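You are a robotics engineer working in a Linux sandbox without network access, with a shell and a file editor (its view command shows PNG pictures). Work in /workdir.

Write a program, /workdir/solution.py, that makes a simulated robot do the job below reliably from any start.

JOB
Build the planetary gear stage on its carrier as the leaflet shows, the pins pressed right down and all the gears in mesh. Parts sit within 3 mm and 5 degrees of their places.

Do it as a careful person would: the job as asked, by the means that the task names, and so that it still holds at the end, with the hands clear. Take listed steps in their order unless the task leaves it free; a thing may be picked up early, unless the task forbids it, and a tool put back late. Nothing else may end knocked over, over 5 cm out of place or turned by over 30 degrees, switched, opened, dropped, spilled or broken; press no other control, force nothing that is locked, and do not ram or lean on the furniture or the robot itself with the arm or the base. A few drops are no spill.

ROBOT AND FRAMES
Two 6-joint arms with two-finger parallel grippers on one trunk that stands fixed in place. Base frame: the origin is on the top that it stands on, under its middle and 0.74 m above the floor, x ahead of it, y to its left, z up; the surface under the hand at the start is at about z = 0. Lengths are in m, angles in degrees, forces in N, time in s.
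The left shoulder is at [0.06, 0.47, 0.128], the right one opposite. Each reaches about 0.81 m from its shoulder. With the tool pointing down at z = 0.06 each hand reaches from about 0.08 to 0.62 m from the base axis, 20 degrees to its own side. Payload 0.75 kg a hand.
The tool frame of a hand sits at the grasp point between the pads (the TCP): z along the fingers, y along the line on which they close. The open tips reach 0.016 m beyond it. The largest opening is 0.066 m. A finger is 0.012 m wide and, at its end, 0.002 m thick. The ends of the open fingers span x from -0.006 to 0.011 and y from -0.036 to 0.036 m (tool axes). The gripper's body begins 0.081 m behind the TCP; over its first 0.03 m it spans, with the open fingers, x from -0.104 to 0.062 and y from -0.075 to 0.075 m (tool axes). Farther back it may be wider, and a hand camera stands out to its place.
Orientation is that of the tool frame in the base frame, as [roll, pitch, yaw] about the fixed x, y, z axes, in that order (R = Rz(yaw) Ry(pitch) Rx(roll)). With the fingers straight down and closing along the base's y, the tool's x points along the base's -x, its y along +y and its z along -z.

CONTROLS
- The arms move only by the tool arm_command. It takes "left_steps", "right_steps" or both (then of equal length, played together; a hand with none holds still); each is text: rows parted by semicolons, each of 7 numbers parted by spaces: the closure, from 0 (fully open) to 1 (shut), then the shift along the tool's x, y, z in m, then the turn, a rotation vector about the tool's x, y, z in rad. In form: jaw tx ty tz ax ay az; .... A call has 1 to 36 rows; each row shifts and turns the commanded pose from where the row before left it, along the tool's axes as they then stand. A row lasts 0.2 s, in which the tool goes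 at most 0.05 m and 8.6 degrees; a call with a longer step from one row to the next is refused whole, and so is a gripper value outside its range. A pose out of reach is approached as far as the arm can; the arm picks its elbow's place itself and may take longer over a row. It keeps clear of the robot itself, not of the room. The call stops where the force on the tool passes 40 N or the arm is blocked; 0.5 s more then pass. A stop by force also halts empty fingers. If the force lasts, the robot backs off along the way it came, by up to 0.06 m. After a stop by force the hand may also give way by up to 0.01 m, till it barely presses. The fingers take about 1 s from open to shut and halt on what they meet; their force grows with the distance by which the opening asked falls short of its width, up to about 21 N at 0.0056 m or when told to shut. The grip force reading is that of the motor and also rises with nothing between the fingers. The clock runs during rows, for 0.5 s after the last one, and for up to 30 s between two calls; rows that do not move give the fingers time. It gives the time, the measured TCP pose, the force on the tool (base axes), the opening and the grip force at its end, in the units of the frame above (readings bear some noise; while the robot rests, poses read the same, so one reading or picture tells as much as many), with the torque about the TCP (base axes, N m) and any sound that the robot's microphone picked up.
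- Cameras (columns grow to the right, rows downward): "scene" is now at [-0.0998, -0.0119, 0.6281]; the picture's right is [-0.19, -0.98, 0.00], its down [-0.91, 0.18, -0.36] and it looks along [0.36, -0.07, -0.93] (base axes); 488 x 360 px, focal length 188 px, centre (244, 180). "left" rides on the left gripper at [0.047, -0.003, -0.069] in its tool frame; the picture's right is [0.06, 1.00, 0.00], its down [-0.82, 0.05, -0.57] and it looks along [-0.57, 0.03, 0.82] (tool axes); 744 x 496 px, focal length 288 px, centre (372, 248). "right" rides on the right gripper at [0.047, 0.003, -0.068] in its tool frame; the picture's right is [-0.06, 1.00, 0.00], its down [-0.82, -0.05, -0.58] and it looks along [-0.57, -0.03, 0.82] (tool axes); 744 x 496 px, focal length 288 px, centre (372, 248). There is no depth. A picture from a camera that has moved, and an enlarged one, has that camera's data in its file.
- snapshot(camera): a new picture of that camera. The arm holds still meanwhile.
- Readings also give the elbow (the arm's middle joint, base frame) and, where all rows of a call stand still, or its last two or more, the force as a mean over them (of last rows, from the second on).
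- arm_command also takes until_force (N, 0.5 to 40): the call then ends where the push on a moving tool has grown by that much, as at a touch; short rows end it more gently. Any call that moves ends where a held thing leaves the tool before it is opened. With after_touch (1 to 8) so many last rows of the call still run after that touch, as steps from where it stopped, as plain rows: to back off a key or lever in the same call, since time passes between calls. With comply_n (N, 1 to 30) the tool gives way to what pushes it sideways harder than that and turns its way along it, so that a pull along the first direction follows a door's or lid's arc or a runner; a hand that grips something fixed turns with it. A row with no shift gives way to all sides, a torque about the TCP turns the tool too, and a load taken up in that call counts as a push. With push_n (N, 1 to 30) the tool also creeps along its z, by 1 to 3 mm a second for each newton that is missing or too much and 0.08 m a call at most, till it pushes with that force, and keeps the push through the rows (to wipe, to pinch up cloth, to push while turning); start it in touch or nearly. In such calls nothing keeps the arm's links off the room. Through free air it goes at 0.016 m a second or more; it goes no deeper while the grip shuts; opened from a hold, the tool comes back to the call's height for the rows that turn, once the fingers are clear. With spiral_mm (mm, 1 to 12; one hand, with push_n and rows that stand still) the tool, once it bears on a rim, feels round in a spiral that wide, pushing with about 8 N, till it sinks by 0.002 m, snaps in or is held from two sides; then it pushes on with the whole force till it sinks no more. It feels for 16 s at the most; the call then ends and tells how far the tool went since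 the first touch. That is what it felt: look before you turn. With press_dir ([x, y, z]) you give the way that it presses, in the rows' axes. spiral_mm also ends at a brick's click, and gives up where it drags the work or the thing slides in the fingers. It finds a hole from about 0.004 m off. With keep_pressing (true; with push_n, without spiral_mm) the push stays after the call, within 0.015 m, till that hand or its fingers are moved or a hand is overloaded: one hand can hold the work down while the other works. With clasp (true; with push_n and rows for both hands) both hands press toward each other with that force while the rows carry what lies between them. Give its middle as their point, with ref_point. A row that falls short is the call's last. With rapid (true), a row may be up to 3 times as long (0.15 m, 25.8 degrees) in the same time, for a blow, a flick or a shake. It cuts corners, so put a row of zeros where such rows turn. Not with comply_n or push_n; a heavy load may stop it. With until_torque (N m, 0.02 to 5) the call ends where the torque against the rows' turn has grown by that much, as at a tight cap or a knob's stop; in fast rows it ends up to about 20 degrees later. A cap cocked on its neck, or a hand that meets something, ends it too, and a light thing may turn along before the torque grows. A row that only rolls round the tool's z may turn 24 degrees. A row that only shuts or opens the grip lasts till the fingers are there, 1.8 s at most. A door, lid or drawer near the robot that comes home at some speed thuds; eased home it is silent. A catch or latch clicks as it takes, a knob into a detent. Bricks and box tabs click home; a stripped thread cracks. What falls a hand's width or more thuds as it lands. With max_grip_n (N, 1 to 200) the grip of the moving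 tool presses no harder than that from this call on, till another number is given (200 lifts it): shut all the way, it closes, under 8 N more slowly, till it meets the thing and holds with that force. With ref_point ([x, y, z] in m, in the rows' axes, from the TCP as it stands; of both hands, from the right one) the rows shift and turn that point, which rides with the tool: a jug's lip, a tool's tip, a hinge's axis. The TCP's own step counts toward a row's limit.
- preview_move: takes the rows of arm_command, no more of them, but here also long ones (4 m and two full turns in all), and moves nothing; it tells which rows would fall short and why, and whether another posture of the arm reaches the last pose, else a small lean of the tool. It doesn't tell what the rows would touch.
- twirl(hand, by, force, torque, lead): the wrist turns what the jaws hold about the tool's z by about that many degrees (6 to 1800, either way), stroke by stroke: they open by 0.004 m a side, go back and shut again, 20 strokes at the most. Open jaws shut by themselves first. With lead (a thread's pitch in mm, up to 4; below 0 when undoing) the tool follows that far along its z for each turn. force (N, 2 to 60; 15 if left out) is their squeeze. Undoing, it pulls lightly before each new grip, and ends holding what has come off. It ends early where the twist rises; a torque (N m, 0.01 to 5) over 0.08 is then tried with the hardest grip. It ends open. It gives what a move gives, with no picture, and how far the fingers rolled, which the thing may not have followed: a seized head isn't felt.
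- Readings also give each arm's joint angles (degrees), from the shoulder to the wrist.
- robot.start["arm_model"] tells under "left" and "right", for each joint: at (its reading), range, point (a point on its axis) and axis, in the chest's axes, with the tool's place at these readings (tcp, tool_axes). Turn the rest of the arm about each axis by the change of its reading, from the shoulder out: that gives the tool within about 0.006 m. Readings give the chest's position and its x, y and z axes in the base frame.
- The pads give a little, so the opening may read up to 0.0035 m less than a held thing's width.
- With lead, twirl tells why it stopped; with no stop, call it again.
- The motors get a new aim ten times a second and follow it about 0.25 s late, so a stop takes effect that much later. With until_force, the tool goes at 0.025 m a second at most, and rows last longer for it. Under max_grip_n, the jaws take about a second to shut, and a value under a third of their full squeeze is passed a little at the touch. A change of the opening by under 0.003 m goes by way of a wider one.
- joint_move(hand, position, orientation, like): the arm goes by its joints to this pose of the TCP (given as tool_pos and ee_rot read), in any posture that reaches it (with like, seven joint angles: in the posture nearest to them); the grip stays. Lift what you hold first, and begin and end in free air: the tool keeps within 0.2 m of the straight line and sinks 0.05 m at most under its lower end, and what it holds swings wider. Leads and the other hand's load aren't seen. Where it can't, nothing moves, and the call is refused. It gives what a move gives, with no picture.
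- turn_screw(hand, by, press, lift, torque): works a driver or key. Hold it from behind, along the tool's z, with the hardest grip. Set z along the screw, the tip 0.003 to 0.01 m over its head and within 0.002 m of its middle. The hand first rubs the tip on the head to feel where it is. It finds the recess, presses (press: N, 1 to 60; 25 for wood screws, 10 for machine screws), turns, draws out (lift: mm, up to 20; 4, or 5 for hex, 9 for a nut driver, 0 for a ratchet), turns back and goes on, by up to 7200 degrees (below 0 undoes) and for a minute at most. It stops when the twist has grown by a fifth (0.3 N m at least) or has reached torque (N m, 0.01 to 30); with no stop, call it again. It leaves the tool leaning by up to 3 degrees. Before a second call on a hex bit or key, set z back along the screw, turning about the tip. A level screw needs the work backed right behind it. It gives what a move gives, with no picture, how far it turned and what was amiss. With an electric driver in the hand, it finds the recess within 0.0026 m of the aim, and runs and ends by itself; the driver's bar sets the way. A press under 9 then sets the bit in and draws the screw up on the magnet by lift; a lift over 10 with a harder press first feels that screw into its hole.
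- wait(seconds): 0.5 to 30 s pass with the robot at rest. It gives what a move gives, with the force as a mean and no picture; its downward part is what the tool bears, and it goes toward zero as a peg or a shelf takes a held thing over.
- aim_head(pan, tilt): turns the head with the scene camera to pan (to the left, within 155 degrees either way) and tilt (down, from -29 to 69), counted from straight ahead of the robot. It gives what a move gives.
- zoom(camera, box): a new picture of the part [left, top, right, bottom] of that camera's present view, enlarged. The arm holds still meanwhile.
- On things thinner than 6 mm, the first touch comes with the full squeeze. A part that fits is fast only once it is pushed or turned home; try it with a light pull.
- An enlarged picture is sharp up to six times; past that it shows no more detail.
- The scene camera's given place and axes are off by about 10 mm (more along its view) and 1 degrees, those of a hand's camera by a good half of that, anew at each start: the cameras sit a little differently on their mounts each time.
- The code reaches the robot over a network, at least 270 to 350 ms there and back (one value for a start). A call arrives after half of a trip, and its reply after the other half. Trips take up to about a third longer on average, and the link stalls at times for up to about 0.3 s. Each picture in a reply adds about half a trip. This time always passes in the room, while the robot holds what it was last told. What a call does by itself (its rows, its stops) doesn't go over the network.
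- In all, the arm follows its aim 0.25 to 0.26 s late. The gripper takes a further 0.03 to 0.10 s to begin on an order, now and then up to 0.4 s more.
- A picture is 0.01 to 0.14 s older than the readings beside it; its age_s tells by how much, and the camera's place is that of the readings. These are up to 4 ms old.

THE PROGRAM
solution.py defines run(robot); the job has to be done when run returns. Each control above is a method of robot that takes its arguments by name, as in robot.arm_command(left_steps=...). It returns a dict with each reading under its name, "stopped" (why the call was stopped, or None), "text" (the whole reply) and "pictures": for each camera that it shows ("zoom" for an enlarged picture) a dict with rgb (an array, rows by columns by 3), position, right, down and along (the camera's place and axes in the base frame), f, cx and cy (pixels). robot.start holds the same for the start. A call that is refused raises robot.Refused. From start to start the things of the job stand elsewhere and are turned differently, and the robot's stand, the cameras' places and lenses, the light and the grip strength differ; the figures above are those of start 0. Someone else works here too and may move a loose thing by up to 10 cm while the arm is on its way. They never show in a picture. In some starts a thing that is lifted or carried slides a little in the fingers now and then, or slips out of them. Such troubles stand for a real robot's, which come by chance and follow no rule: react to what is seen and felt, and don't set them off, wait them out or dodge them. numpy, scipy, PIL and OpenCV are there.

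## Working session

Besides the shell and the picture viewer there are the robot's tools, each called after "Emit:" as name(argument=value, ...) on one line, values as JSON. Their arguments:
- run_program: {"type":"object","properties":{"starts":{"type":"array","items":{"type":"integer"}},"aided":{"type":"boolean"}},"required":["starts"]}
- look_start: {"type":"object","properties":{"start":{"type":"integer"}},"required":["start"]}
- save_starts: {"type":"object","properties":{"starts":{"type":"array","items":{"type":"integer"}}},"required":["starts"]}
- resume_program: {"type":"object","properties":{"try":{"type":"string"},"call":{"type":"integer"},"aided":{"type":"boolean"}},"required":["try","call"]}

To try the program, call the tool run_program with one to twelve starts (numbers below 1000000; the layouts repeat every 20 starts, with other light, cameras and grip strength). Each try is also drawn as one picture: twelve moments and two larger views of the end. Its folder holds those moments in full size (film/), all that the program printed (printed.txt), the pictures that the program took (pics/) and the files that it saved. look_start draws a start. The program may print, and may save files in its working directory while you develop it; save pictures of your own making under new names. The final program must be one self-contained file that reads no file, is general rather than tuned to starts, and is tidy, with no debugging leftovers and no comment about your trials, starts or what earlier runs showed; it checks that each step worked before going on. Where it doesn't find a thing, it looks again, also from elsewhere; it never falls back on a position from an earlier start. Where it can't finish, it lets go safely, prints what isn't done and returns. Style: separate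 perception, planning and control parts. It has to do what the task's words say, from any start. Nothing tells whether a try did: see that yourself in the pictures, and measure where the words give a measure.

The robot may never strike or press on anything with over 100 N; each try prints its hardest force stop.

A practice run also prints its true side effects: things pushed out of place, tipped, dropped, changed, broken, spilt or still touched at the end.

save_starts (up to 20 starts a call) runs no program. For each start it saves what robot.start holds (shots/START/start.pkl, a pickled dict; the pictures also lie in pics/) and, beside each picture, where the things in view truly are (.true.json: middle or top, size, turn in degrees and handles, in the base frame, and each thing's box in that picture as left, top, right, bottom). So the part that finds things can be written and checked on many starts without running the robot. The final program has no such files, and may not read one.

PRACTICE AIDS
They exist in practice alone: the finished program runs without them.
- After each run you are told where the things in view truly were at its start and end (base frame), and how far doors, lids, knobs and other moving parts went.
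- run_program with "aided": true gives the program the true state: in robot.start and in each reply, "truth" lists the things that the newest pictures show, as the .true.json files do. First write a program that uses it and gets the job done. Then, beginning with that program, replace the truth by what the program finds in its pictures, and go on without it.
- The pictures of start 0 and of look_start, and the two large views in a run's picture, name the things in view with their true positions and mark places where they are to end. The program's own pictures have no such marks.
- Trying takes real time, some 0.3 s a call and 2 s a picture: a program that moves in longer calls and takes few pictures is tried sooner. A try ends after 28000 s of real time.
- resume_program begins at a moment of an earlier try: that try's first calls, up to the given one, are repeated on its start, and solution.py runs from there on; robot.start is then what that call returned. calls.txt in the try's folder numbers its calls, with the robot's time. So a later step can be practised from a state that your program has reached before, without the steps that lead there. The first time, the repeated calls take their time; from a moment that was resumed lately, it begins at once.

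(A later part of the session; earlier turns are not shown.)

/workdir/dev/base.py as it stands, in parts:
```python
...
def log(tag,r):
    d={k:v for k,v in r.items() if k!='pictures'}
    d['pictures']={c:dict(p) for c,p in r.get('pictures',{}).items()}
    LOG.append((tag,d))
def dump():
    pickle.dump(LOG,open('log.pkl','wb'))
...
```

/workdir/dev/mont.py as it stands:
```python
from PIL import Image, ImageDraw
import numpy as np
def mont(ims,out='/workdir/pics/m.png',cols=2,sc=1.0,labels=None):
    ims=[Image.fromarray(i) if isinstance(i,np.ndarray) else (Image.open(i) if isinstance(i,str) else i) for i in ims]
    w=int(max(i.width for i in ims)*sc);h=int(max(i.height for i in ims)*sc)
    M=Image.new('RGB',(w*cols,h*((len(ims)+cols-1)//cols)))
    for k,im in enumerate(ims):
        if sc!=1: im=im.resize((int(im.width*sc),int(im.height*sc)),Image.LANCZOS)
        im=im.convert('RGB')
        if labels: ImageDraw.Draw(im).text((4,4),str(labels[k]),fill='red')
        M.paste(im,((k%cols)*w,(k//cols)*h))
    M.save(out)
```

View /workdir/pics/m.png

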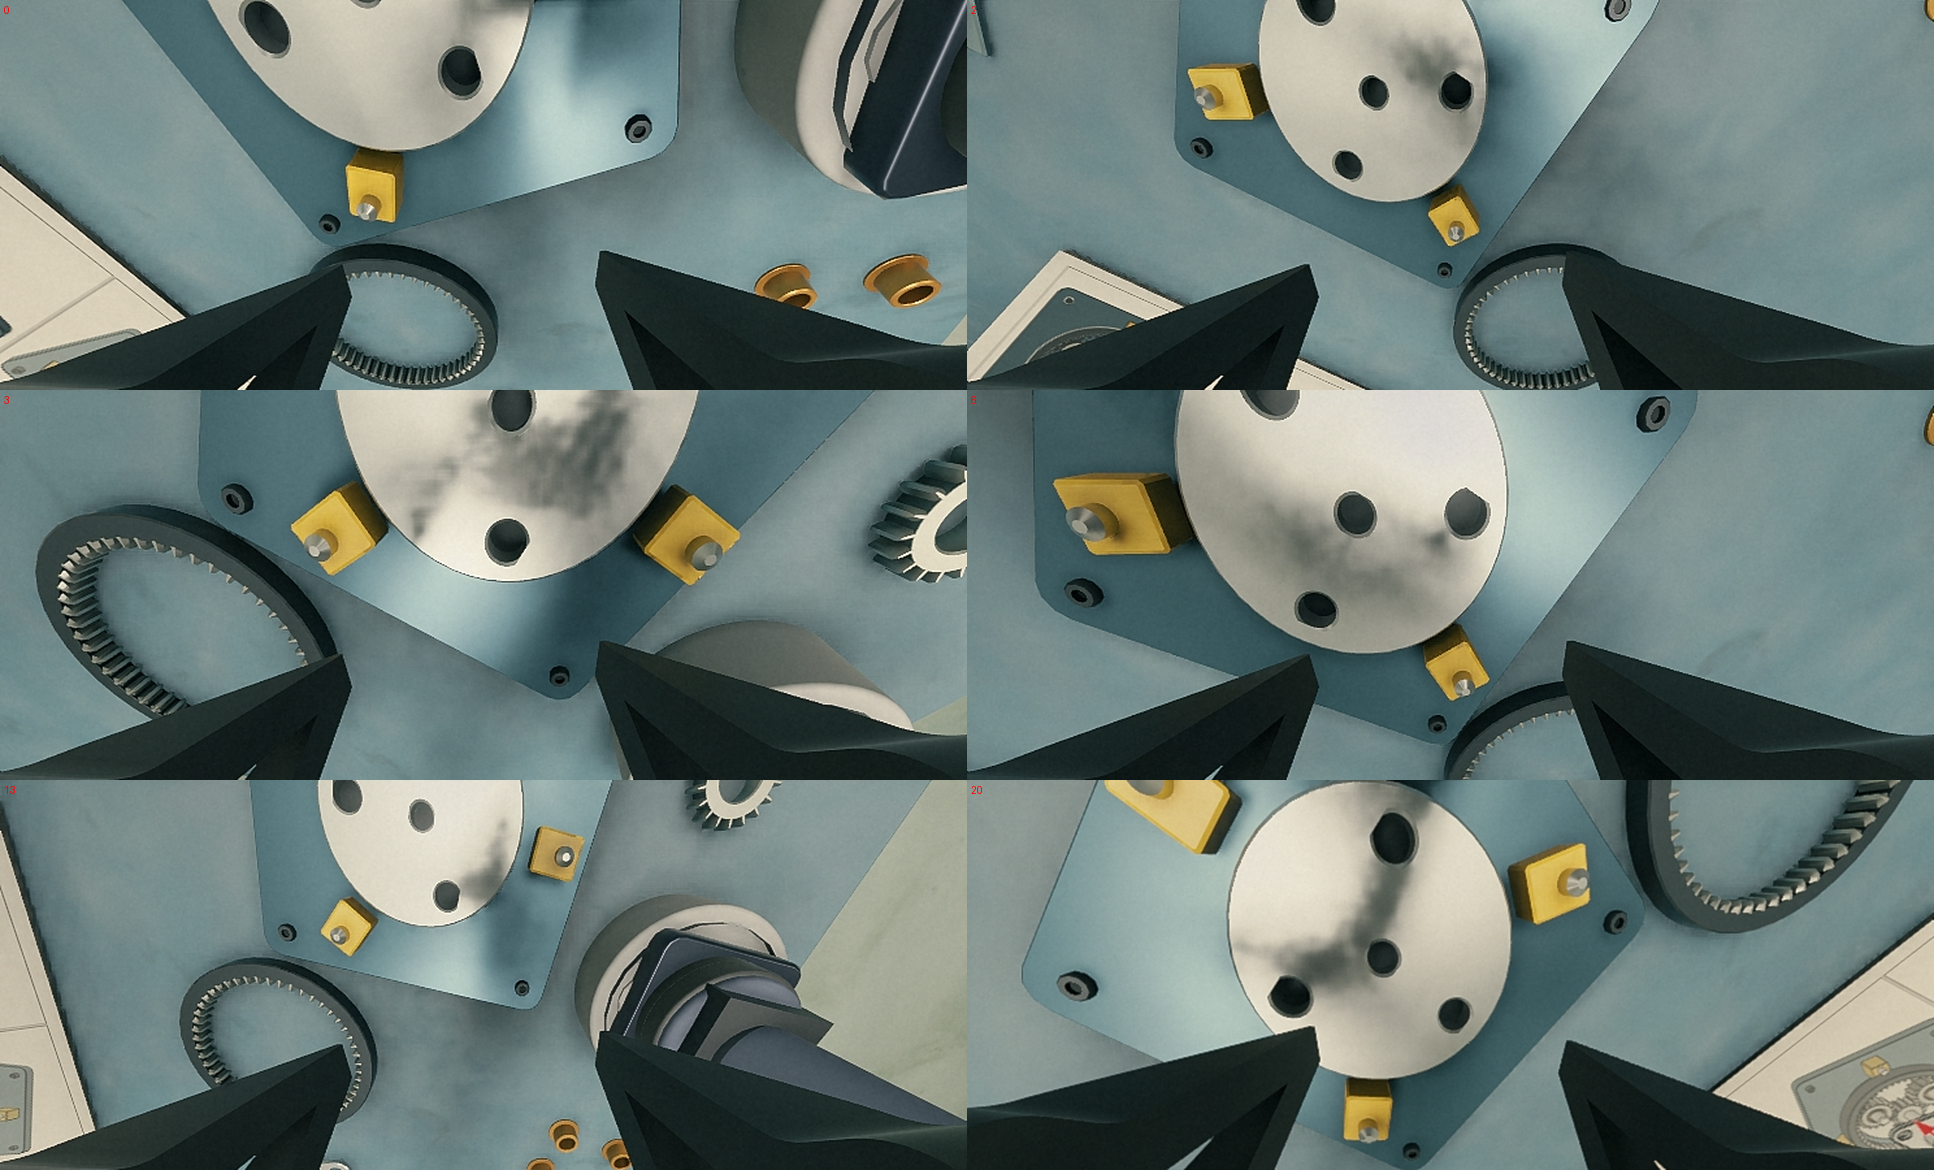

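```bash
cd /workdir; mkdir -p src; cat > src/a_geom.py <<'E'
import math

import cv2
import numpy as np
from scipy.optimize import least_squares
from scipy.spatial.transform import Rotation

MM = 1e-3
DEG = math.pi / 180
UP = np.array([0.0, 0.0, 1.0])


# ======================================================================================
# Geometry: poses are 4 x 4 matrices, lengths are in metres, angles in radians
# ======================================================================================

def rot(vector):
    return cv2.Rodrigues(np.array(vector, float).reshape(3, 1))[0]


def rotvec(matrix):
    return Rotation.from_matrix(matrix[:3, :3]).as_rotvec()


def pose(position=(0, 0, 0), rotation=None):
    T = np.eye(4)
    T[:3, 3] = position
    if rotation is not None:
        T[:3, :3] = rotation
    return T


def upright(x, y, z=0.0, yaw=0.0):
    return pose((x, y, z), rot(UP * yaw))


def inverse(T):
    return pose(-T[:3, :3].T @ T[:3, 3], T[:3, :3].T)


def carry(T, points):
    return np.asarray(points, float) @ T[:3, :3].T + T[:3, 3]


def nudged(T, step):
    """T shifted by step[:3] and turned about its own origin by step[3:], both in the outer frame."""
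    return pose(T[:3, 3] + step[:3], rot(step[3:]) @ T[:3, :3])


def difference(A, B):
    """The step that nudges B to A."""
    return np.r_[A[:3, 3] - B[:3, 3], rotvec(A[:3, :3] @ B[:3, :3].T)]


def raised(T, height):
    return nudged(T, np.r_[UP * height, 0, 0, 0])


def unit(v):
    return v / np.maximum(np.linalg.norm(v, axis=-1, keepdims=True), 1e-12)


def heading(angle):
    return np.array([math.cos(angle), math.sin(angle), 0.0])


def bearing(v):
    return math.atan2(v[1], v[0])


def wrap(angle, period=2 * math.pi):
    return (angle + period / 2) % period - period / 2


def lean(T):
    """Angle between the z axis of a pose and the vertical."""
    return math.acos(np.clip(T[2, 2], -1, 1))


def turn_between(a, b):
    axis = np.cross(a, b)
    return rot(unit(axis) * math.atan2(np.linalg.norm(axis), a @ b))
E
cat > src/b_edges.py <<'E'


# ======================================================================================
# Perception: edge models and their fit to pictures
# ======================================================================================

# What an edge looks like when crossed outward: the change of (brightness, warmth).
ANY, DARKER, LIGHTER, BLUER = (0, 0), (-1, 0), (1, 0), (0, -1)


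class Shape:
    """Sample points on the edges of a thing, with the solids that can hide them."""

    def __init__(self):
        self.samples = np.zeros((0, 12))    # point, tangent, outward direction, look, weight
        self.barrels = []                   # round walls, whose outline depends on the view
        self.tubes = []
        self.prisms = []

    def add(self, points, tangents, outward, look, weight):
        n = len(points)
        block = np.c_[points, np.broadcast_to(tangents, (n, 3)), np.broadcast_to(outward, (n, 3)),
                      np.tile([*look, weight], (n, 1))]
        self.samples = np.r_[self.samples, block]

    def circle(self, radius, z, look=ANY, at=(0, 0), count=36, weight=1.0, arc=(0, 2 * math.pi)):
        a = arc[0] + (np.arange(count) + 0.5) / count * (arc[1] - arc[0])
        out = np.c_[np.cos(a), np.sin(a), 0 * a]
        self.add(radius * out + [at[0], at[1], z], np.cross(UP, out), out, look, weight)

    def line(self, a, b, outward, look=ANY, count=10, weight=1.0):
        a, b = np.array(a, float), np.array(b, float)
        s = (np.arange(count)[:, None] + 0.5) / count
        self.add(a + s * (b - a), unit(b - a), outward, look, weight)

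    def barrel(self, radius, z0, z1, look=ANY, at=(0, 0), count=8, weight=1.0):
        self.barrels.append((np.array(at[:2], float), radius, z0, z1, look, count, weight))

    def tube(self, inner, outer, z0, z1, at=(0, 0)):
        self.tubes.append((np.array(at[:2], float), inner, outer, z0, z1))

    def prism(self, corners, z0, z1):
        """A solid over a convex outline whose corners run counter-clockwise."""
        c = np.array(corners, float)[:, :2]
        side = np.roll(c, -1, 0) - c
        normals = unit(np.c_[side[:, 1], -side[:, 0], np.zeros(len(c))])
        planes = np.c_[normals, -(normals[:, :2] * c).sum(1)]
        self.prisms.append(np.r_[planes, [[0, 0, 1, -z1], [0, 0, -1, z0]]])

    def seen_from(self, eye):
        """All edge samples for a camera at eye (in the shape's frame)."""
        outline = Shape()
        for at, radius, z0, z1, look, count, weight in self.barrels:
            to_eye = eye[:2] - at
            distance = np.linalg.norm(to_eye)
            if distance > 1.3 * radius:
                for side in (-1, 1):
                    out = heading(bearing(to_eye) + side * math.acos(radius / distance))
                    foot = np.r_[at, 0] + radius * out
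                    outline.line(foot + UP * z0, foot + UP * z1, out, look, count, weight)
        return np.r_[self.samples, outline.samples]

    def hides(self, points, eye, grow):
        """Which points the solids, grown by a margin, hide from eye (all in the shape's frame)."""
        ray = eye - points
        hidden = np.zeros(len(points), bool)
        rise = np.where(np.abs(ray[:, 2]) < 1e-9, 1e-9, ray[:, 2])
        run = np.maximum((ray[:, :2] ** 2).sum(1), 1e-12)
        for at, inner, outer, z0, z1 in self.tubes:
            a, b = (z0 - grow - points[:, 2]) / rise, (z1 + grow - points[:, 2]) / rise
            near, far = np.maximum(np.minimum(a, b), 0), np.minimum(np.maximum(a, b), 1)
            offset = points[:, :2] - at
            closest = np.clip(-(offset * ray[:, :2]).sum(1) / run, near, far)
            radii = [np.linalg.norm(offset + t[:, None] * ray[:, :2], axis=1) for t in (closest, near, far)]
            hidden |= (far > near) & (radii[0] < outer + grow) & (np.maximum(radii[1], radii[2]) > inner - grow)
        for planes in self.prisms:
            height = points @ planes[:, :3].T + planes[:, 3] - grow
            slope = ray @ planes[:, :3].T
            slope[np.abs(slope) < 1e-12] = 1e-12
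            t = -height / slope
            near = np.maximum(np.where(slope < 0, t, -np.inf).max(1), 0)
            far = np.minimum(np.where(slope > 0, t, np.inf).min(1), 1)
            hidden |= far > near
        return hidden


class View:
    """A picture, with its brightness and warmth gradients."""

    def __init__(self, picture):
        self.rgb = np.asarray(picture["rgb"])[:, :, :3]
        self.f = float(picture["f"])
        self.centre = np.array([picture["cx"], picture["cy"]], float) - 0.5
        self.size = np.array(self.rgb.shape[1::-1])
        axes = np.array([picture["right"], picture["down"], picture["along"]], float).T
        self.reported = pose(picture["position"], Rotation.from_matrix(axes).as_matrix())
        level = np.log(self.rgb.astype(np.float32) + 20)
        self.channels = np.dstack([level.mean(2), 0.7 * (level[..., 0] - level[..., 2])])
        self._gradients = {}

    def gradients(self, blur):
        if blur not in self._gradients:
            smooth = cv2.GaussianBlur(self.channels, (0, 0), blur)
            gain = 2.5 * math.hypot(blur, 0.9) / 8
            self._gradients[blur] = np.dstack([cv2.Sobel(smooth, -1, 1, 0), cv2.Sobel(smooth, -1, 0, 1)]) * gain
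        return self._gradients[blur]

    def pixels(self, points):
        """Pixels of points given in the camera's frame."""
        return points[..., :2] / np.maximum(points[..., 2:], 1e-3) * self.f + self.centre

    def rays(self, pixels):
        flat = (np.atleast_2d(pixels) - self.centre) / self.f
        return np.c_[flat, np.ones(len(flat))]

    def contains(self, pixels, margin=3):
        return ((pixels > margin) & (pixels < self.size - 1 - margin)).all(-1)

    def sample(self, image, pixels):
        return cv2.remap(image, pixels.astype(np.float32), None, cv2.INTER_LINEAR)

    def edge_strength(self, pixels, normals, looks, blur):
        """How much the picture at pixels (n x m x 2) looks like the n expected edges."""
        g = self.sample(self.gradients(blur), pixels)
        nx, ny = normals[:, 0, None, None], normals[:, 1, None, None]
        across, along = g[..., :2] * nx + g[..., 2:] * ny, g[..., :2] * ny - g[..., 2:] * nx
        signed = (across * looks[:, None, :]).sum(2)
        strength = np.where(looks.any(1)[:, None], signed, np.linalg.norm(across, axis=2))
        return strength - 0.5 * np.linalg.norm(along, axis=2)


def saturate(strength):
    strength = np.maximum(strength - 0.02, 0)
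    return strength / (strength + 0.06)


class Outline:
    """The edges of placed shapes that a view shows. Poses here are in the camera's frame."""

    def __init__(self, view, placed, blockers=()):
        blocks = []
        for shape, T in placed:
            s = shape.seen_from(inverse(T)[:3, 3])
            R = T[:3, :3]
            blocks.append(np.c_[carry(T, s[:, :3]), s[:, 3:6] @ R.T, s[:, 6:9] @ R.T, s[:, 9:]])
        s = np.vstack(blocks)
        s = s[(s[:, 2] > 0.01) & view.contains(view.pixels(s[:, :3]))]
        for shape, T, grow in [(shape, T, -0.3 * MM) for shape, T in placed] + list(blockers):
            back = inverse(T)
            s = s[~shape.hides(carry(back, s[:, :3]), back[:3, 3], grow)]
        self.view, self.points, self.looks, self.weights = view, s[:, :3], s[:, 9:11], s[:, 11]
        self.pixels = view.pixels(self.points)
        tangents = unit(view.pixels(self.points + 1e-5 * s[:, 3:6]) - self.pixels)
        normals = tangents[:, ::-1] * [1, -1]
        outward = ((view.pixels(self.points + 1e-5 * s[:, 6:9]) - self.pixels) * normals).sum(1)
        self.normals = normals * np.where(outward < 0, -1, 1)[:, None]

    def __len__(self):
        return len(self.points)

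    def find_edges(self, reach):
        """Looks across every sample for edges within reach (pixels); keeps the best few."""
        step = max(0.5, reach / 14)
        blur = 0.8 if step < 0.9 else 1.5 if step < 1.8 else 3.0
        s = np.arange(-reach - step, reach + 1.5 * step, step)
        spots = self.pixels[:, None] + s[None, :, None] * self.normals[:, None]
        g = self.view.edge_strength(spots, self.normals, self.looks, blur)
        left, mid, right = g[:, :-2], g[:, 1:-1], g[:, 2:]
        peak = (mid > left) & (mid >= right) & self.view.contains(spots[:, 1:-1], 1)
        offset = s[1:-1] + step * 0.5 * (left - right) / np.minimum(left - 2 * mid + right, -1e-9)
        quality = np.where(peak, saturate(mid), 0)
        best = np.argsort(-quality, axis=1)[:, :4]
        self.offsets, self.quality = np.take_along_axis(offset, best, 1), np.take_along_axis(quality, best, 1)

    def misfit(self, moved, spread):
        """Distance from each moved sample to its likeliest edge, and how much to trust that edge."""
        gap = self.offsets - ((self.view.pixels(moved) - self.pixels) * self.normals).sum(1)[:, None]
        trust = self.quality / (1 + (gap / spread) ** 2) ** 2
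        best = trust.argmax(1)[:, None]
        return np.take_along_axis(gap, best, 1)[:, 0], np.take_along_axis(trust, best, 1)[:, 0]

    def slopes(self, moved):
        """Change of each sample's pixel across its edge with its position."""
        flat = moved[:, :2] / moved[:, 2:]
        return np.c_[self.normals, -(self.normals * flat).sum(1)] * self.view.f / moved[:, 2:]

    def best_shifts(self, reach, keep):
        """The shifts of the whole outline, in pixels, that lay it best on the picture's edges."""
        step = max(1.0, reach / 22)
        blur = 0.8 if step < 1.2 else 1.5 if step < 2.6 else 3.0
        s = np.arange(-reach, reach + step / 2, step)
        shifts = np.stack(np.meshgrid(s, s), -1).reshape(-1, 2)
        use = slice(None, None, 1 + len(self) // 200)
        g = self.view.edge_strength(self.pixels[use, None] + shifts, self.normals[use], self.looks[use], blur)
        score = (self.weights[use] @ saturate(g)).reshape(len(s), -1).astype(np.float32)
        peaks = np.flatnonzero(score >= cv2.dilate(score, np.ones((5, 5))))
        return shifts[peaks[np.argsort(-score.ravel()[peaks])[:keep]]]


class Fit:
    """A fitted pose with its covariance, the share of its edges that were found, and their count."""

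    def __init__(self, T, covariance=None, score=0.0, count=0):
        self.T, self.covariance, self.score, self.count = T, covariance, score, count


def refine(views, camera, members, start, guess, covariance, blockers, reaches):
    """Moves a rigid group of shapes from start onto the edges of views that share one camera pose.

    members are (shape, pose in the group); guess and covariance are the prior on the group's pose;
    blockers are (shape, pose, margin) of things that only hide; reaches are angles at the camera.
    """
    back = inverse(camera)
    blockers = [(shape, back @ T, grow) for shape, T, grow in blockers]
    prior = np.linalg.inv(covariance)
    T = start
    for reach in reaches:
        outlines = [Outline(v, [(shape, back @ T @ P) for shape, P in members], blockers) for v in views]
        outlines = [o for o in outlines if len(o)]
        if sum(map(len, outlines)) < 10:
            return Fit(guess, covariance)
        for o in outlines:
            o.find_edges(max(reach * o.view.f, 2.5))
        undo = inverse(T) @ camera
        for share in (0.7, 0.5, 0.35, 0.25, 0.25):
            information, pull = prior.copy(), prior @ difference(guess, T)
            for o in outlines:
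                spread = max(share * reach * o.view.f, 0.8)
                moved = carry(back @ T @ undo, o.points)
                gap, trust = o.misfit(moved, spread)
                slope = o.slopes(moved) @ camera[:3, :3].T
                rows = np.c_[slope, np.cross(carry(camera, moved) - T[:3, 3], slope)]
                weighted = rows.T * (trust * o.weights / spread ** 2)
                information += weighted @ rows
                pull += weighted @ gap
            T = nudged(T, np.linalg.solve(information, pull))
    found = sum(o.weights @ o.misfit(carry(back @ T @ undo, o.points), max(2.0, o.view.f / 300))[1] for o in outlines)
    total = sum(o.weights.sum() for o in outlines)
    return Fit(T, np.linalg.inv(information), found / total, total)


def fit_shapes(views, camera, members, guess, covariance, blockers=(), search=0.0, reach=0.02):
    """Like refine, but first tries the best shifts across the first view, up to an angle of search."""
    reaches = [r for r in (reach, reach / 2, reach / 4) if r > 0.006] + [0.005, 0.004]
    starts = [guess]
    if search:
        view, back = views[0], inverse(camera)
        outline = Outline(view, [(shape, back @ guess @ P) for shape, P in members],
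                          [(shape, back @ T, grow) for shape, T, grow in blockers])
        if len(outline) >= 10:
            slope = outline.slopes(outline.points) @ camera[:3, :3].T
            rows = np.c_[slope, np.cross(carry(camera, outline.points) - guess[:3, 3], slope)]
            gain = np.linalg.solve(np.linalg.inv(covariance) + rows.T @ rows / 100, rows.T / 100)
            starts += [nudged(guess, gain @ (outline.normals @ shift))
                       for shift in outline.best_shifts(search * view.f, 4)]
    fits = [refine(views, camera, members, start, guess, covariance, blockers, reaches) for start in starts]
    most = max(max(fit.count for fit in fits), 1)
    return max(fits, key=lambda fit: fit.score * math.sqrt(fit.count / most))


def spread(shift, turn, rise=None, spin=None):
    """Covariance of a pose from the deviations of its level shift, tilt, rise and spin."""
    rise, spin = shift if rise is None else rise, turn if spin is None else spin
    return np.diag(np.array([shift, shift, rise, turn, turn, spin]) ** 2 + 1e-14)
E
cat > dev/lib.py <<'E'
import sys,pickle,glob,os,time
sys.path.insert(0,'/workdir/dev')
from mont import mont
def load(*names):
    g={}
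    for n in names:
        f=glob.glob('/workdir/src/%s*.py'%n)[0]
        exec(compile(open(f).read(),f,'exec'),g)
    return g
def draw(g,view,camera,placed,blockers=(),sc=2,img=None,col=(255,0,0),crop=None):
    import cv2,numpy as np
    back=g['inverse'](camera)
    o=g['Outline'](view,[(s,back@T) for s,T in placed],[(s,back@T,m) for s,T,m in blockers])
    if img is None: img=cv2.resize(view.rgb,None,fx=sc,fy=sc,interpolation=cv2.INTER_CUBIC)
    for p,n in zip(o.pixels,o.normals):
        q=(p+0.5)*sc-0.5;t=np.array([n[1],-n[0]])*1.5
        cv2.line(img,tuple(int(v*16) for v in q-t),tuple(int(v*16) for v in q+t),col,1,cv2.LINE_AA,4)
    if crop is not None and len(o):
        lo=np.maximum((o.pixels.min(0)-crop)*sc,0).astype(int);hi=((o.pixels.max(0)+crop)*sc).astype(int)
        return img[lo[1]:hi[1],lo[0]:hi[0]].copy()
    return img
E
cat > dev/fixgeo.py <<'E'
from lib import *
g=load('a_','b_');globals().update(g)
P0=dict(zd=26,rd=46,rh=6.8,rc=5.8,Rh=33,zp=8,ax=85,ay=85,sx=73,sy=73,zs=12,rs=4.2,p0=55,p1=76,pw=9,zpost=29,Rpeg=66,zpeg=39,rpeg=2.0)
def build(p):
    p={k:v*MM for k,v in p.items()}
    s=Shape()
    s.circle(p['rd'],p['zd'],DARKER,count=90);s.tube(0,p['rd'],p['zd']-8*MM,p['zd'])
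    s.circle(p['rc'],p['zd'],LIGHTER,count=20)
    for k in range(3):
        s.circle(p['rh'],p['zd'],LIGHTER,at=p['Rh']*heading(k*120*DEG),count=20)
        u=heading((k*120+60)*DEG);v=np.cross(UP,u)
        c=[p['p0']*u-p['pw']*v,p['p1']*u-p['pw']*v,p['p1']*u+p['pw']*v,p['p0']*u+p['pw']*v]
        s.prism(c,p['zp'],p['zpost'])
        for i,o in enumerate([-v,u,v,-u]):
            a,b=c[i]+UP*p['zpost'],c[(i+1)%4]+UP*p['zpost']
            s.line(a+0.12*(b-a),b+0.12*(a-b),o,ANY,count=7)
        s.tube(0,4.2*MM,p['zpost'],p['zpeg']-2*MM,at=p['Rpeg']*u)
    for a in(-1,1):
        s.line([a*p['ax'],-0.07,p['zp']],[a*p['ax'],0.07,p['zp']],[a,0,0],count=24)
        s.line([-0.07,a*p['ay'],p['zp']],[0.07,a*p['ay'],p['zp']],[0,a,0],count=24)
        for b in(-1,1):
            s.circle(p['rs'],p['zs'],LIGHTER,at=(a*p['sx'],b*p['sy']),count=12)
    return s
E
cd dev; python3 - <<'E'
from fixgeo import *
import json
from PIL import Image
d=json.load(open('../runs/003_start1/pics/006_zoom.json'));d['rgb']=np.array(Image.open('../runs/003_start1/pics/006_zoom.png').convert('RGB'))
v=View(d)
def bp(px,z):
    r=v.rays(np.array(px)/2)@v.reported[:3,:3].T;c=v.reported[:3,3]
    return ((c+r*((z-c[2])/r[:,2:]))*1e3).round(1)
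print(bp([[470,333],[463,229],[373,390],[575,382],[311,335],[631,335]],0.026))
print(bp([[229,148],[678,131],[724,564],[239,584]],0.012))
print(bp([[187,350],[748,350],[450,105],[480,627]],0.008))
print(bp([[450,508],[516,507],[520,582],[453,584],[486,552]],0.029))
E
```

```text
[[141.  -51.6  26. ]
 [174.3 -50.9  26. ]
 [123.7 -22.8  26. ]
 [125.2 -81.3  26. ]
 [141.1  -5.1  26. ]
 [139.6 -98.6  26. ]]
[[ 209.3   19.1   12. ]
 [ 212.9 -120.1   12. ]
 [  74.  -122.7   12. ]
 [  70.3   16.6   12. ]]
[[ 144.    32.     8. ]
 [ 141.3 -136.2    8. ]
 [ 225.1  -50.1    8. ]
 [  57.6  -52.1    8. ]]
[[ 86.8 -43.5  29. ]
 [ 86.8 -62.1  29. ]
 [ 65.  -62.1  29. ]
 [ 64.7 -43.4  29. ]
 [ 73.8 -53.   29. ]]
```

```bash
cd /workdir/dev; cat > fixba.py <<'E'
from fixgeo import *
import scipy.sparse as sp
P=dict(P0,rd=46.5,ax=84,ay=84,sx=70,sy=70,p0=54,p1=76,pw=9.2,Rpeg=66.5)
F=upright(0.141,-0.05)
data=[]
for st in(1,21,41):
    L=pickle.load(open(f'../runs/005_start{st}/log.pkl','rb'))
    last=None
    for t,r in L:
        if 'cmd' in r:last=r
        if t in('cal','play'):
            h=list(r['pictures'])[0]
            data.append(dict(st=st,h=h,t=t,v=View(r['pictures'][h]),r=last))
def fingers():
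    s=Shape()
    return s
def fmask(v):
    # crude: below finger line
    pass
sh=build(P)
t0=time.time()
for d in data:
    v=d['v']
    # group frame at camera so that the prior is about the camera
    cam=v.reported
    G=pose(cam[:3,3])
    f=fit_shapes([v],cam,[(sh,inverse(G)@F)],G,spread(0.012,3*DEG),search=0.16,reach=0.03)
    d['cam']=inverse(f.T@inverse(G))@cam;d['score']=f.score
    print(d['st'],d['h'],round(f.score,2),int(f.count),(difference(d['cam'],cam)*[1e3,1e3,1e3,57.3,57.3,57.3]).round(1))
print(time.time()-t0)
pickle.dump([(d['cam'],d['score']) for d in data],open('cams0.pkl','wb'))
mont([draw(g,d['v'],d['cam'],[(sh,F)],sc=1)[:300] for d in data[:16]+data[23:31]],cols=3,sc=0.85)
E
python3 fixba.py | awk 'NR<47 || NR>136'
```

```text
1 right 0.32 184 [-22.6   6.3  -3.4   4.   -1.1  -1.7]
1 right 0.63 285 [-22.5   6.2   9.    2.4  -0.9  -2.8]
1 right 0.3 280 [-16.7  15.1   3.3   1.4   1.5  -1.4]
1 right 0.56 217 [-15.7   5.2  11.1   1.6   0.1  -1.8]
1 right 0.31 224 [-15.9   4.5   7.2   2.4   1.1  -1.1]
1 right 0.66 191 [-22.6   5.1  10.3   2.3  -0.4  -2.6]
1 right 0.16 276 [-13.   14.   -1.1  -0.9   1.7   1.2]
1 right 0.54 181 [-20.4   3.7  10.3   1.6  -1.   -2. ]
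1 right 0.71 287 [-22.1   4.9  10.9   2.8  -1.   -2.2]
1 right 0.7 211 [-18.4   5.   10.7   2.4  -0.6  -2.6]
1 right 0.71 238 [-20.4   4.3  11.3   2.8  -0.3  -2.8]
1 right 0.31 336 [-12.4   4.7   8.2   3.2   2.6  -0.7]
1 right 0.3 276 [-12.5  19.6   4.2  -0.4   2.8  -1.6]
1 right 0.74 254 [-22.2   4.6  11.3   2.6  -0.9  -2.6]
1 right 0.29 260 [-17.4  10.4   5.2   1.2   1.1  -1.8]
1 right 0.56 241 [-21.4   3.8   7.7   2.6  -0.4  -2.6]
1 right 0.63 241 [-24.5   6.3   9.5   2.3  -0.7  -2.4]
1 right 0.55 249 [-22.4   4.9   7.3   2.9  -0.4  -2.4]
1 right 0.63 231 [-25.    6.    9.4   2.4  -0.8  -2.5]
1 right 0.55 245 [-22.7   4.9   7.8   2.9  -0.4  -2.4]
1 right 0.55 237 [-22.8   5.1   7.6   2.9  -0.4  -2.4]
1 right 0.55 240 [-22.9   5.1   7.7   2.9  -0.4  -2.4]
1 right 0.56 242 [-22.4   4.7   7.7   3.   -0.4  -2.4]
1 left 0.28 304 [ 5.3 10.1 -0.6  1.2  2.4 -1. ]
1 left 0.15 322 [ 0.7  7.5 -3.2  1.1  0.5  0.2]
1 left 0.17 358 [ 2.1  8.9 -5.3  0.4  0.9 -0.4]
1 left 0.2 306 [ 2.9  3.3 -1.3  1.4  1.3 -0.4]
1 left 0.17 354 [-4.4  4.3 -5.4  1.  -0.6  0.9]
1 left 0.17 340 [-6.1  7.  -4.7  4.  -1.8  1.3]
1 left 0.46 301 [-4.   3.9  9.8  2.4  0.3 -0.2]
1 left 0.45 302 [-4.9  3.3  9.2  2.8  0.1 -0.4]
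1 left 0.23 253 [-4.9 11.1 -5.5 -1.3 -1.9 -0.7]
1 left 0.18 324 [ 0.5  7.  -4.7  1.8  0.6 -0.5]
1 left 0.16 307 [-2.   3.1 -3.4  3.2 -1.   0.7]
1 left 0.2 226 [-1.5  6.7 -3.4 -0.5 -0.   0.1]
1 left 0.21 259 [ 1.   9.6  1.5 -0.6  0.7 -0.6]
1 left 0.16 364 [ 0.6  6.8 -5.8  0.6  0.7 -0.7]
1 left 0.21 254 [-3.   3.2 -2.6  4.5 -1.8  2.3]
1 left 0.17 298 [-6.5  5.8 -3.7  2.2 -1.9  1. ]
1 left 0.16 318 [-4.1  2.2 -5.5  2.  -2.   0.7]
1 left 0.14 334 [ 1.5  5.6 -3.8  1.3  0.4 -0.7]
1 left 0.16 322 [-1.4  3.4 -2.3  2.6 -0.2 -0.3]
1 left 0.15 332 [ 1.2  6.4 -2.6  1.7  0.8 -0.3]
1 left 0.16 318 [-0.5  5.3 -3.1  1.6  0.  -0.2]
1 left 0.14 323 [-2.9  2.  -3.7  2.5 -1.4  0.2]
1 left 0.17 331 [ 0.1  6.4 -3.4  1.7  0.1 -0.8]
41 left 0.45 338 [ 1.3  3.9  1.9  3.7 -0.8  0.6]
41 left 0.48 339 [ 1.3  3.6  2.4  3.7 -0.9  0.6]
21.165966272354126
```

View /workdir/pics/m.png

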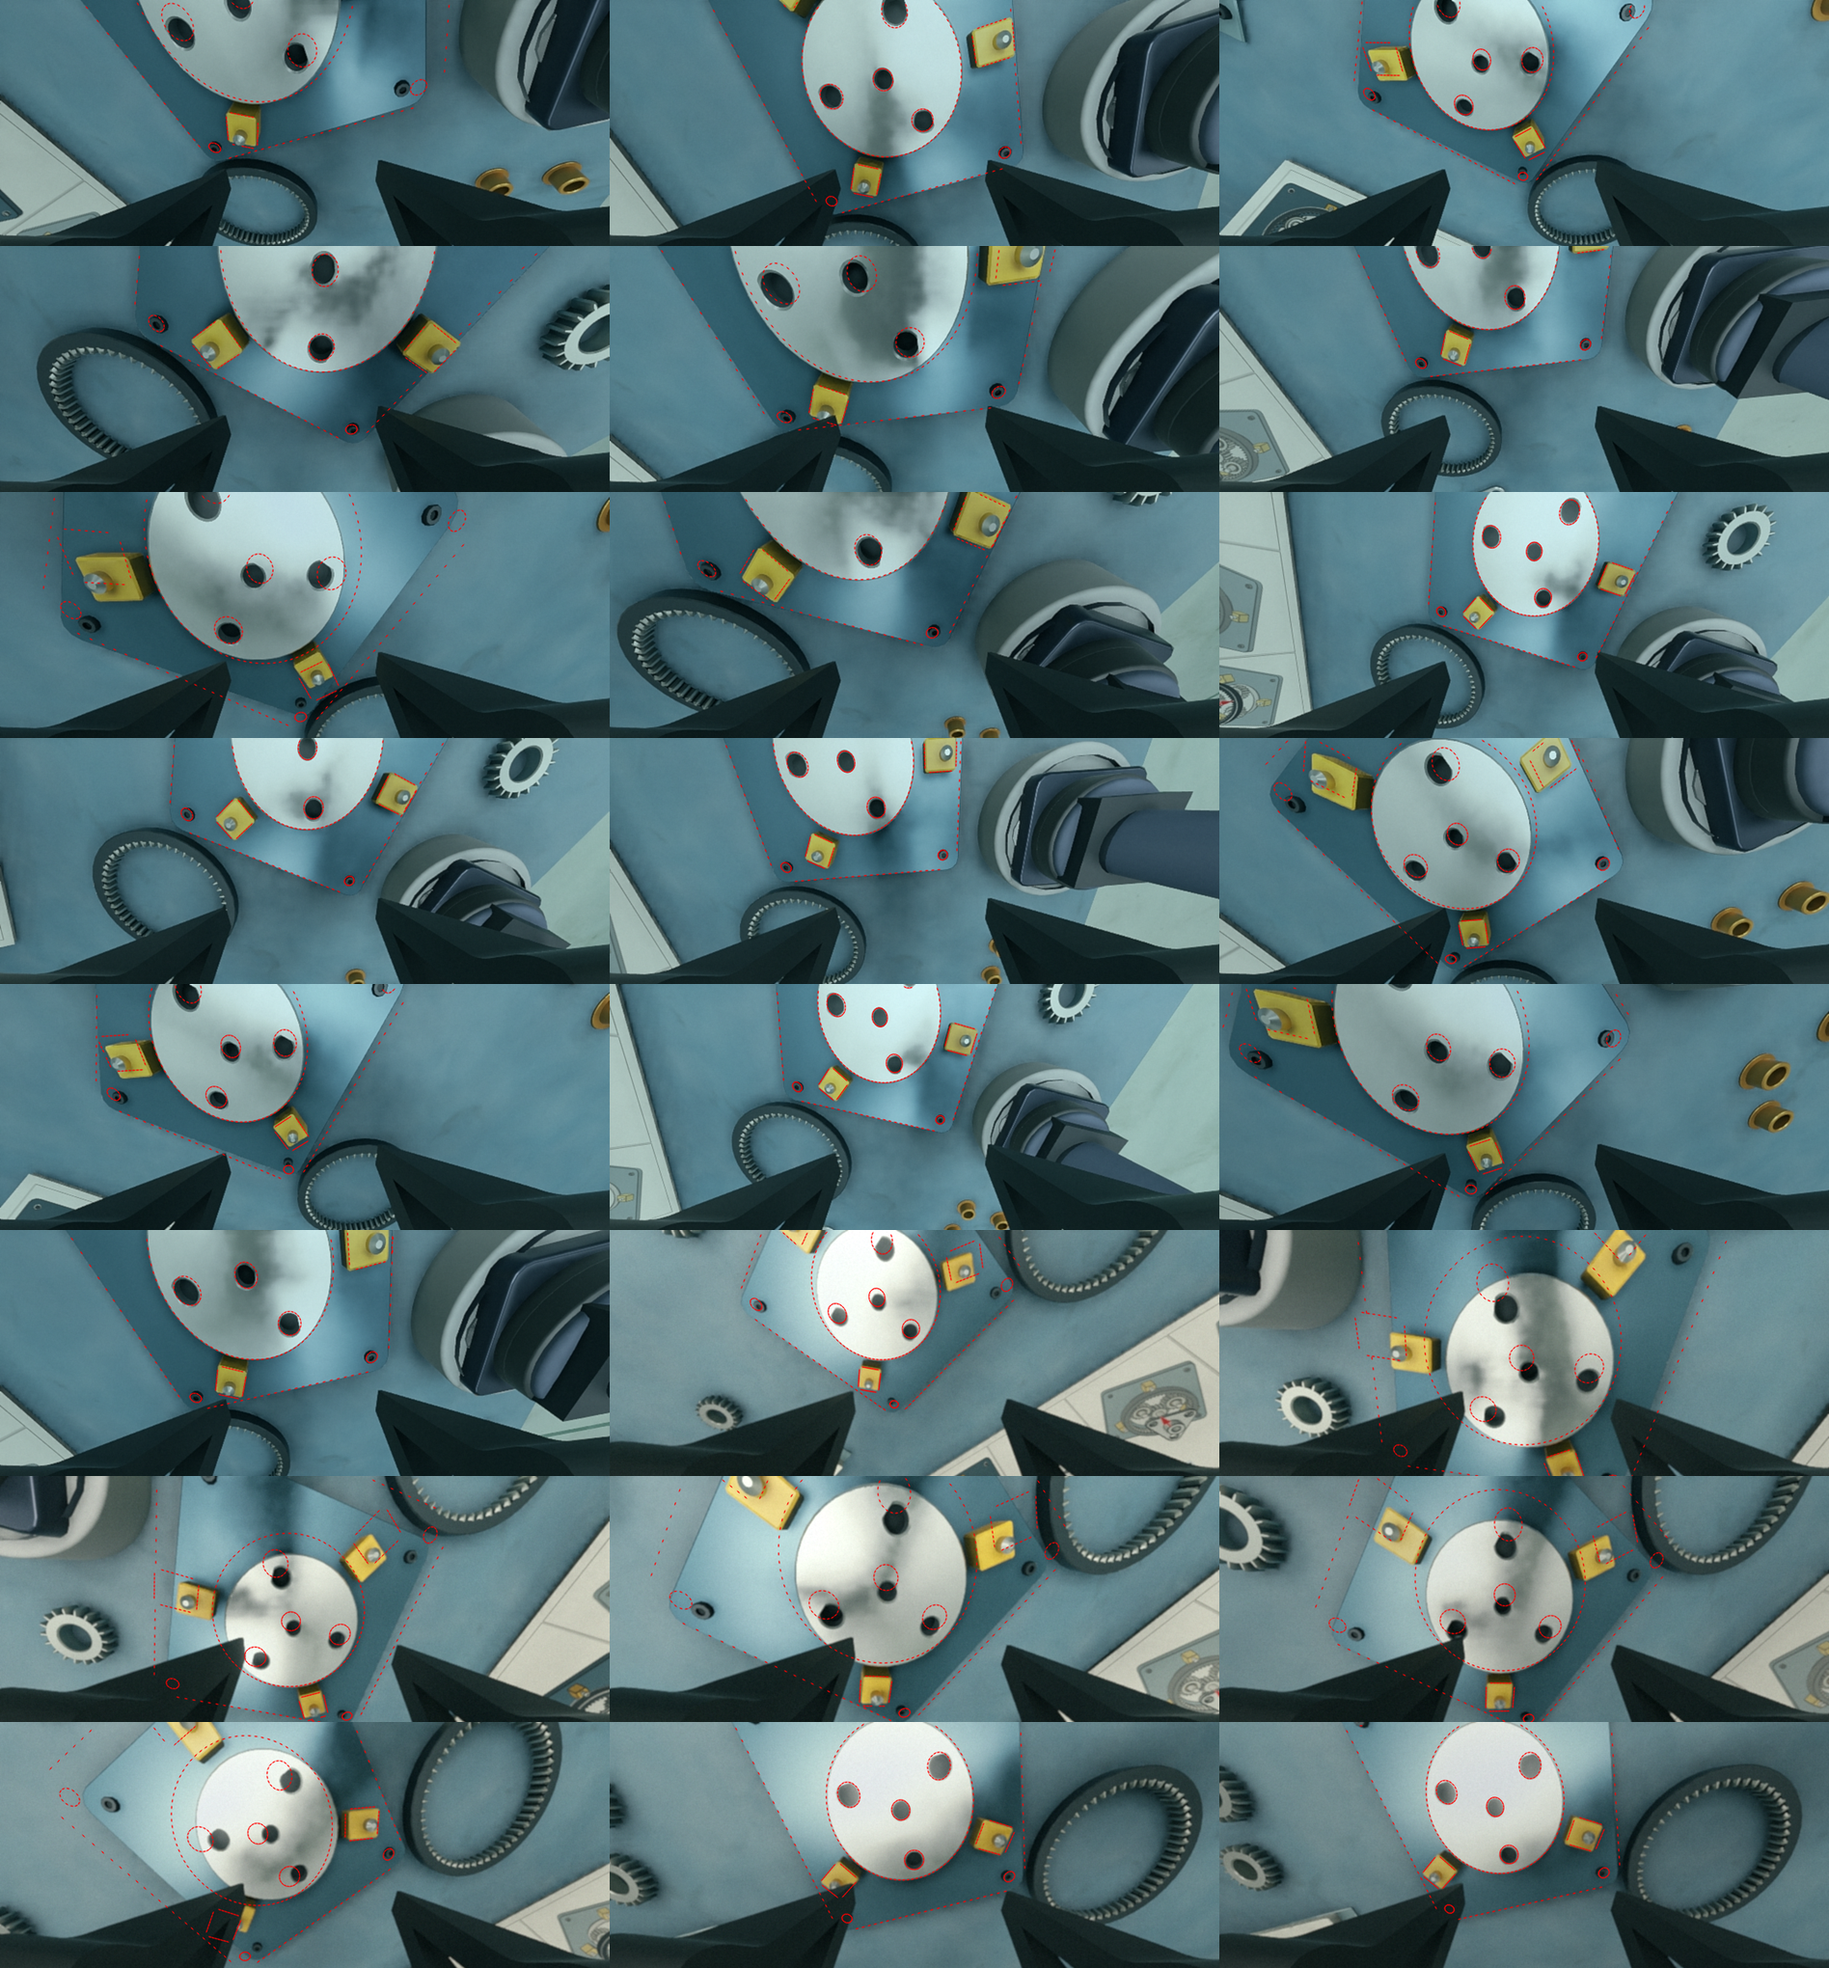

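```bash
cd /workdir; python3 - <<'E'
s=open('src/b_edges.py').read()
a=s.index('def fit_shapes');b=s.index('def spread')
s=s[:a]+'''def shifted_starts(view, camera, members, start, covariance, blockers, search, keep):
    """Poses near start whose outlines, shifted across the view by up to search, match it best."""
    back = inverse(camera)
    outline = Outline(view, [(shape, back @ start @ P) for shape, P in members],
                      [(shape, back @ T, grow) for shape, T, grow in blockers])
    if len(outline) < 10:
        return []
    slope = outline.slopes(outline.points) @ camera[:3, :3].T
    rows = np.c_[slope, np.cross(carry(camera, outline.points) - start[:3, 3], slope)]
    gain = np.linalg.solve(np.linalg.inv(covariance) + rows.T @ rows / 100, rows.T / 100)
    return [nudged(start, gain @ (outline.normals @ shift)) for shift in outline.best_shifts(search * view.f, keep)]


def fit_shapes(views, camera, members, guess, covariance, blockers=(), search=0.0, reach=0.02, draws=0):
    """The best refinement from the guess, from so many draws of the prior, and from shifts of these."""
    reaches = [r for r in (reach, reach / 2, reach / 4) if r > 0.006] + [0.005, 0.004]
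    steps = np.random.default_rng(0).standard_normal((draws // 2, 6)) @ np.linalg.cholesky(covariance).T
    starts = [guess] + [nudged(guess, sign * step) for step in steps for sign in (1, -1)]
    if search:
        starts = [guess] + [T for start in starts for T in shifted_starts(
            views[0], camera, members, start, covariance, blockers, search, 2 if draws else 4)]
    fits = [refine(views, camera, members, start, guess, covariance, blockers, reaches) for start in starts]
    most = max(max(fit.count for fit in fits), 1)
    return max(fits, key=lambda fit: fit.score * math.sqrt(fit.count / most))


'''+s[b:]
open('src/b_edges.py','w').write(s)
E
cd dev; cat > fixba.py <<'E'
from fixgeo import *
import scipy.sparse as sp
P=dict(P0,rd=46.5,ax=84,ay=84,sx=70,sy=70,p0=54,p1=76,pw=9.2,Rpeg=66.5)
F=upright(0.141,-0.05,-0.008)
data=[]
for st in(1,21,41):
    L=pickle.load(open(f'../runs/005_start{st}/log.pkl','rb'))
    last=None
    for t,r in L:
        if 'cmd' in r:last=r
        if t in('cal','play'):
            h=list(r['pictures'])[0]
            data.append(dict(st=st,h=h,t=t,v=View(r['pictures'][h]),r=last))
sh=build(P)
t0=time.time()
for d in data:
    v=d['v']
    cam=v.reported
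    G=pose(cam[:3,3])
    f=fit_shapes([v],cam,[(sh,inverse(G)@F)],G,spread(0.012,2*DEG),search=0.16,reach=0.04,draws=6)
    d['cam']=inverse(f.T@inverse(G))@cam;d['score']=f.score
print(time.time()-t0,np.round([d['score'] for d in data],2))
keys=[k for k in P if k not in('Rh','zd','rpeg','zpeg','Rpeg')]
for it in range(5):
    # one Gauss-Newton round on shape and poses
    sh=build(P);H=np.zeros((len(keys),)*2);b=np.zeros(len(keys))
    pert=[build(dict(P,**{k:P[k]+0.01})).samples[:,:3]-sh.samples[:,:3] for k in keys]
    res=[]
    for d in data:
        v=d['v'];cam=d['cam'];G=pose(cam[:3,3])
        f=fit_shapes([v],cam,[(sh,inverse(G)@F)],G,spread(0.012,3*DEG),reach=0.02)
        cam=d['cam']=inverse(f.T@inverse(G))@cam;d['score']=f.score
        if f.score<0.42: continue
        T=inverse(cam)@F
        o=Outline(v,[(sh,T)]);o.find_edges(4 if it<3 else 2.5)
        loc=carry(inverse(T),o.points)
        idx=np.linalg.norm(loc[:,None]-sh.samples[None,:,:3],axis=2).argmin(1)
        gap,tr=o.misfit(o.points,2.5 if it<3 else 1.0);sl=o.slopes(o.points)
        A=np.c_[sl,np.cross(o.points,sl)];B=np.array([(sl*(p[idx]@T[:3,:3].T)).sum(1)/0.01 for p in pert]).T
        Aw=A.T*tr;Bw=B.T*tr
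        S=np.linalg.inv(Aw@A)
        H+=Bw@B-Bw@A@S@Aw@B;b+=Bw@gap-Bw@A@S@Aw@gap
        res.append(np.sqrt((tr*gap**2).sum()/tr.sum()))
    dx=np.linalg.solve(H+1e-3*np.eye(len(keys)),b)
    for k,x in zip(keys,dx):P[k]+=x*1.3
    print(len(res),np.mean(res),{k:round(float(v),2) for k,v in P.items()})
print(np.round([d['score'] for d in data],2))
pickle.dump((P,[dict(d,v=None,rep=d['v'].reported) for d in data]),open('cams0.pkl','wb'))
sh=build(P)
mont([draw(g,d['v'],d['cam'],[(sh,F)],sc=2)[:520,200:1200] for d in [data[i] for i in(2,6,25,52)]],cols=2,sc=0.95)
E
python3 fixba.py
```

```text
78.21344566345215 [0.61 0.63 0.65 0.58 0.52 0.66 0.56 0.62 0.71 0.7  0.71 0.6  0.64 0.74
 0.58 0.62 0.63 0.62 0.63 0.62 0.61 0.61 0.63 0.64 0.49 0.59 0.52 0.56
 0.57 0.56 0.59 0.55 0.61 0.23 0.48 0.43 0.56 0.47 0.52 0.44 0.38 0.52
 0.54 0.4  0.39 0.54 0.65 0.66 0.7  0.63 0.56 0.7  0.59 0.66 0.72 0.74
 0.73 0.63 0.67 0.77 0.62 0.66 0.66 0.64 0.68 0.68 0.64 0.65 0.68 0.67
 0.54 0.64 0.58 0.64 0.61 0.64 0.62 0.61 0.64 0.58 0.52 0.49 0.63 0.52
 0.57 0.59 0.59 0.62 0.61 0.59 0.58 0.62 0.26 0.37 0.65 0.19 0.18 0.62
 0.3  0.26 0.68 0.23 0.62 0.32 0.41 0.73 0.32 0.42 0.56 0.5  0.59 0.57
 0.55 0.56 0.57 0.63 0.52 0.58 0.53 0.58 0.55 0.59 0.6  0.54 0.6  0.55
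 0.48 0.47 0.58 0.5  0.52 0.55 0.53 0.58 0.57 0.54 0.54 0.58]
128 0.8332556596811933 {'zd': 26.0, 'rd': 45.53, 'rh': 6.13, 'rc': 5.32, 'Rh': 33.0, 'zp': 9.39, 'ax': 82.26, 'ay': 82.22, 'sx': 68.59, 'sy': 68.62, 'zs': 10.74, 'rs': 4.63, 'p0': 53.07, 'p1': 74.76, 'pw': 9.33, 'zpost': 27.16, 'Rpeg': 66.5, 'zpeg': 39.0, 'rpeg': 2.0}
131 0.5202386708896322 {'zd': 26.0, 'rd': 45.48, 'rh': 6.09, 'rc': 5.16, 'Rh': 33.0, 'zp': 9.73, 'ax': 82.06, 'ay': 81.96, 'sx': 68.6, 'sy': 68.61, 'zs': 10.52, 'rs': 4.62, 'p0': 52.99, 'p1': 74.61, 'pw': 9.3, 'zpost': 27.29, 'Rpeg': 66.5, 'zpeg': 39.0, 'rpeg': 2.0}
132 0.5061849152662359 {'zd': 26.0, 'rd': 45.46, 'rh': 6.08, 'rc': 5.15, 'Rh': 33.0, 'zp': 9.74, 'ax': 82.02, 'ay': 81.92, 'sx': 68.6, 'sy': 68.61, 'zs': 10.44, 'rs': 4.61, 'p0': 52.96, 'p1': 74.56, 'pw': 9.3, 'zpost': 27.32, 'Rpeg': 66.5, 'zpeg': 39.0, 'rpeg': 2.0}
132 0.362802553019446 {'zd': 26.0, 'rd': 45.49, 'rh': 6.08, 'rc': 5.14, 'Rh': 33.0, 'zp': 9.65, 'ax': 82.1, 'ay': 82.01, 'sx': 68.71, 'sy': 68.72, 'zs': 10.22, 'rs': 4.59, 'p0': 53.03, 'p1': 74.67, 'pw': 9.29, 'zpost': 27.23, 'Rpeg': 66.5, 'zpeg': 39.0, 'rpeg': 2.0}
132 0.360016822757425 {'zd': 26.0, 'rd': 45.51, 'rh': 6.08, 'rc': 5.13, 'Rh': 33.0, 'zp': 9.61, 'ax': 82.14, 'ay': 82.06, 'sx': 68.75, 'sy': 68.76, 'zs': 10.13, 'rs': 4.58, 'p0': 53.07, 'p1': 74.72, 'pw': 9.3, 'zpost': 27.21, 'Rpeg': 66.5, 'zpeg': 39.0, 'rpeg': 2.0}
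[0.79 0.78 0.83 0.79 0.77 0.83 0.75 0.78 0.81 0.81 0.82 0.78 0.82 0.83
 0.78 0.81 0.8  0.76 0.81 0.79 0.78 0.77 0.79 0.75 0.68 0.73 0.7  0.72
 0.7  0.68 0.68 0.7  0.75 0.67 0.67 0.62 0.69 0.62 0.69 0.68 0.69 0.71
 0.71 0.69 0.68 0.71 0.81 0.77 0.84 0.77 0.79 0.82 0.77 0.77 0.78 0.81
 0.83 0.8  0.84 0.82 0.8  0.81 0.81 0.78 0.83 0.8  0.8  0.79 0.82 0.74
 0.7  0.75 0.77 0.77 0.71 0.71 0.69 0.78 0.73 0.68 0.69 0.7  0.7  0.7
 0.72 0.71 0.71 0.73 0.73 0.7  0.71 0.72 0.77 0.73 0.81 0.18 0.19 0.78
 0.33 0.26 0.81 0.25 0.79 0.36 0.81 0.8  0.77 0.73 0.76 0.73 0.78 0.76
 0.74 0.73 0.75 0.75 0.7  0.73 0.73 0.74 0.73 0.72 0.71 0.74 0.75 0.72
 0.68 0.66 0.71 0.66 0.71 0.72 0.71 0.73 0.73 0.71 0.72 0.73]
```

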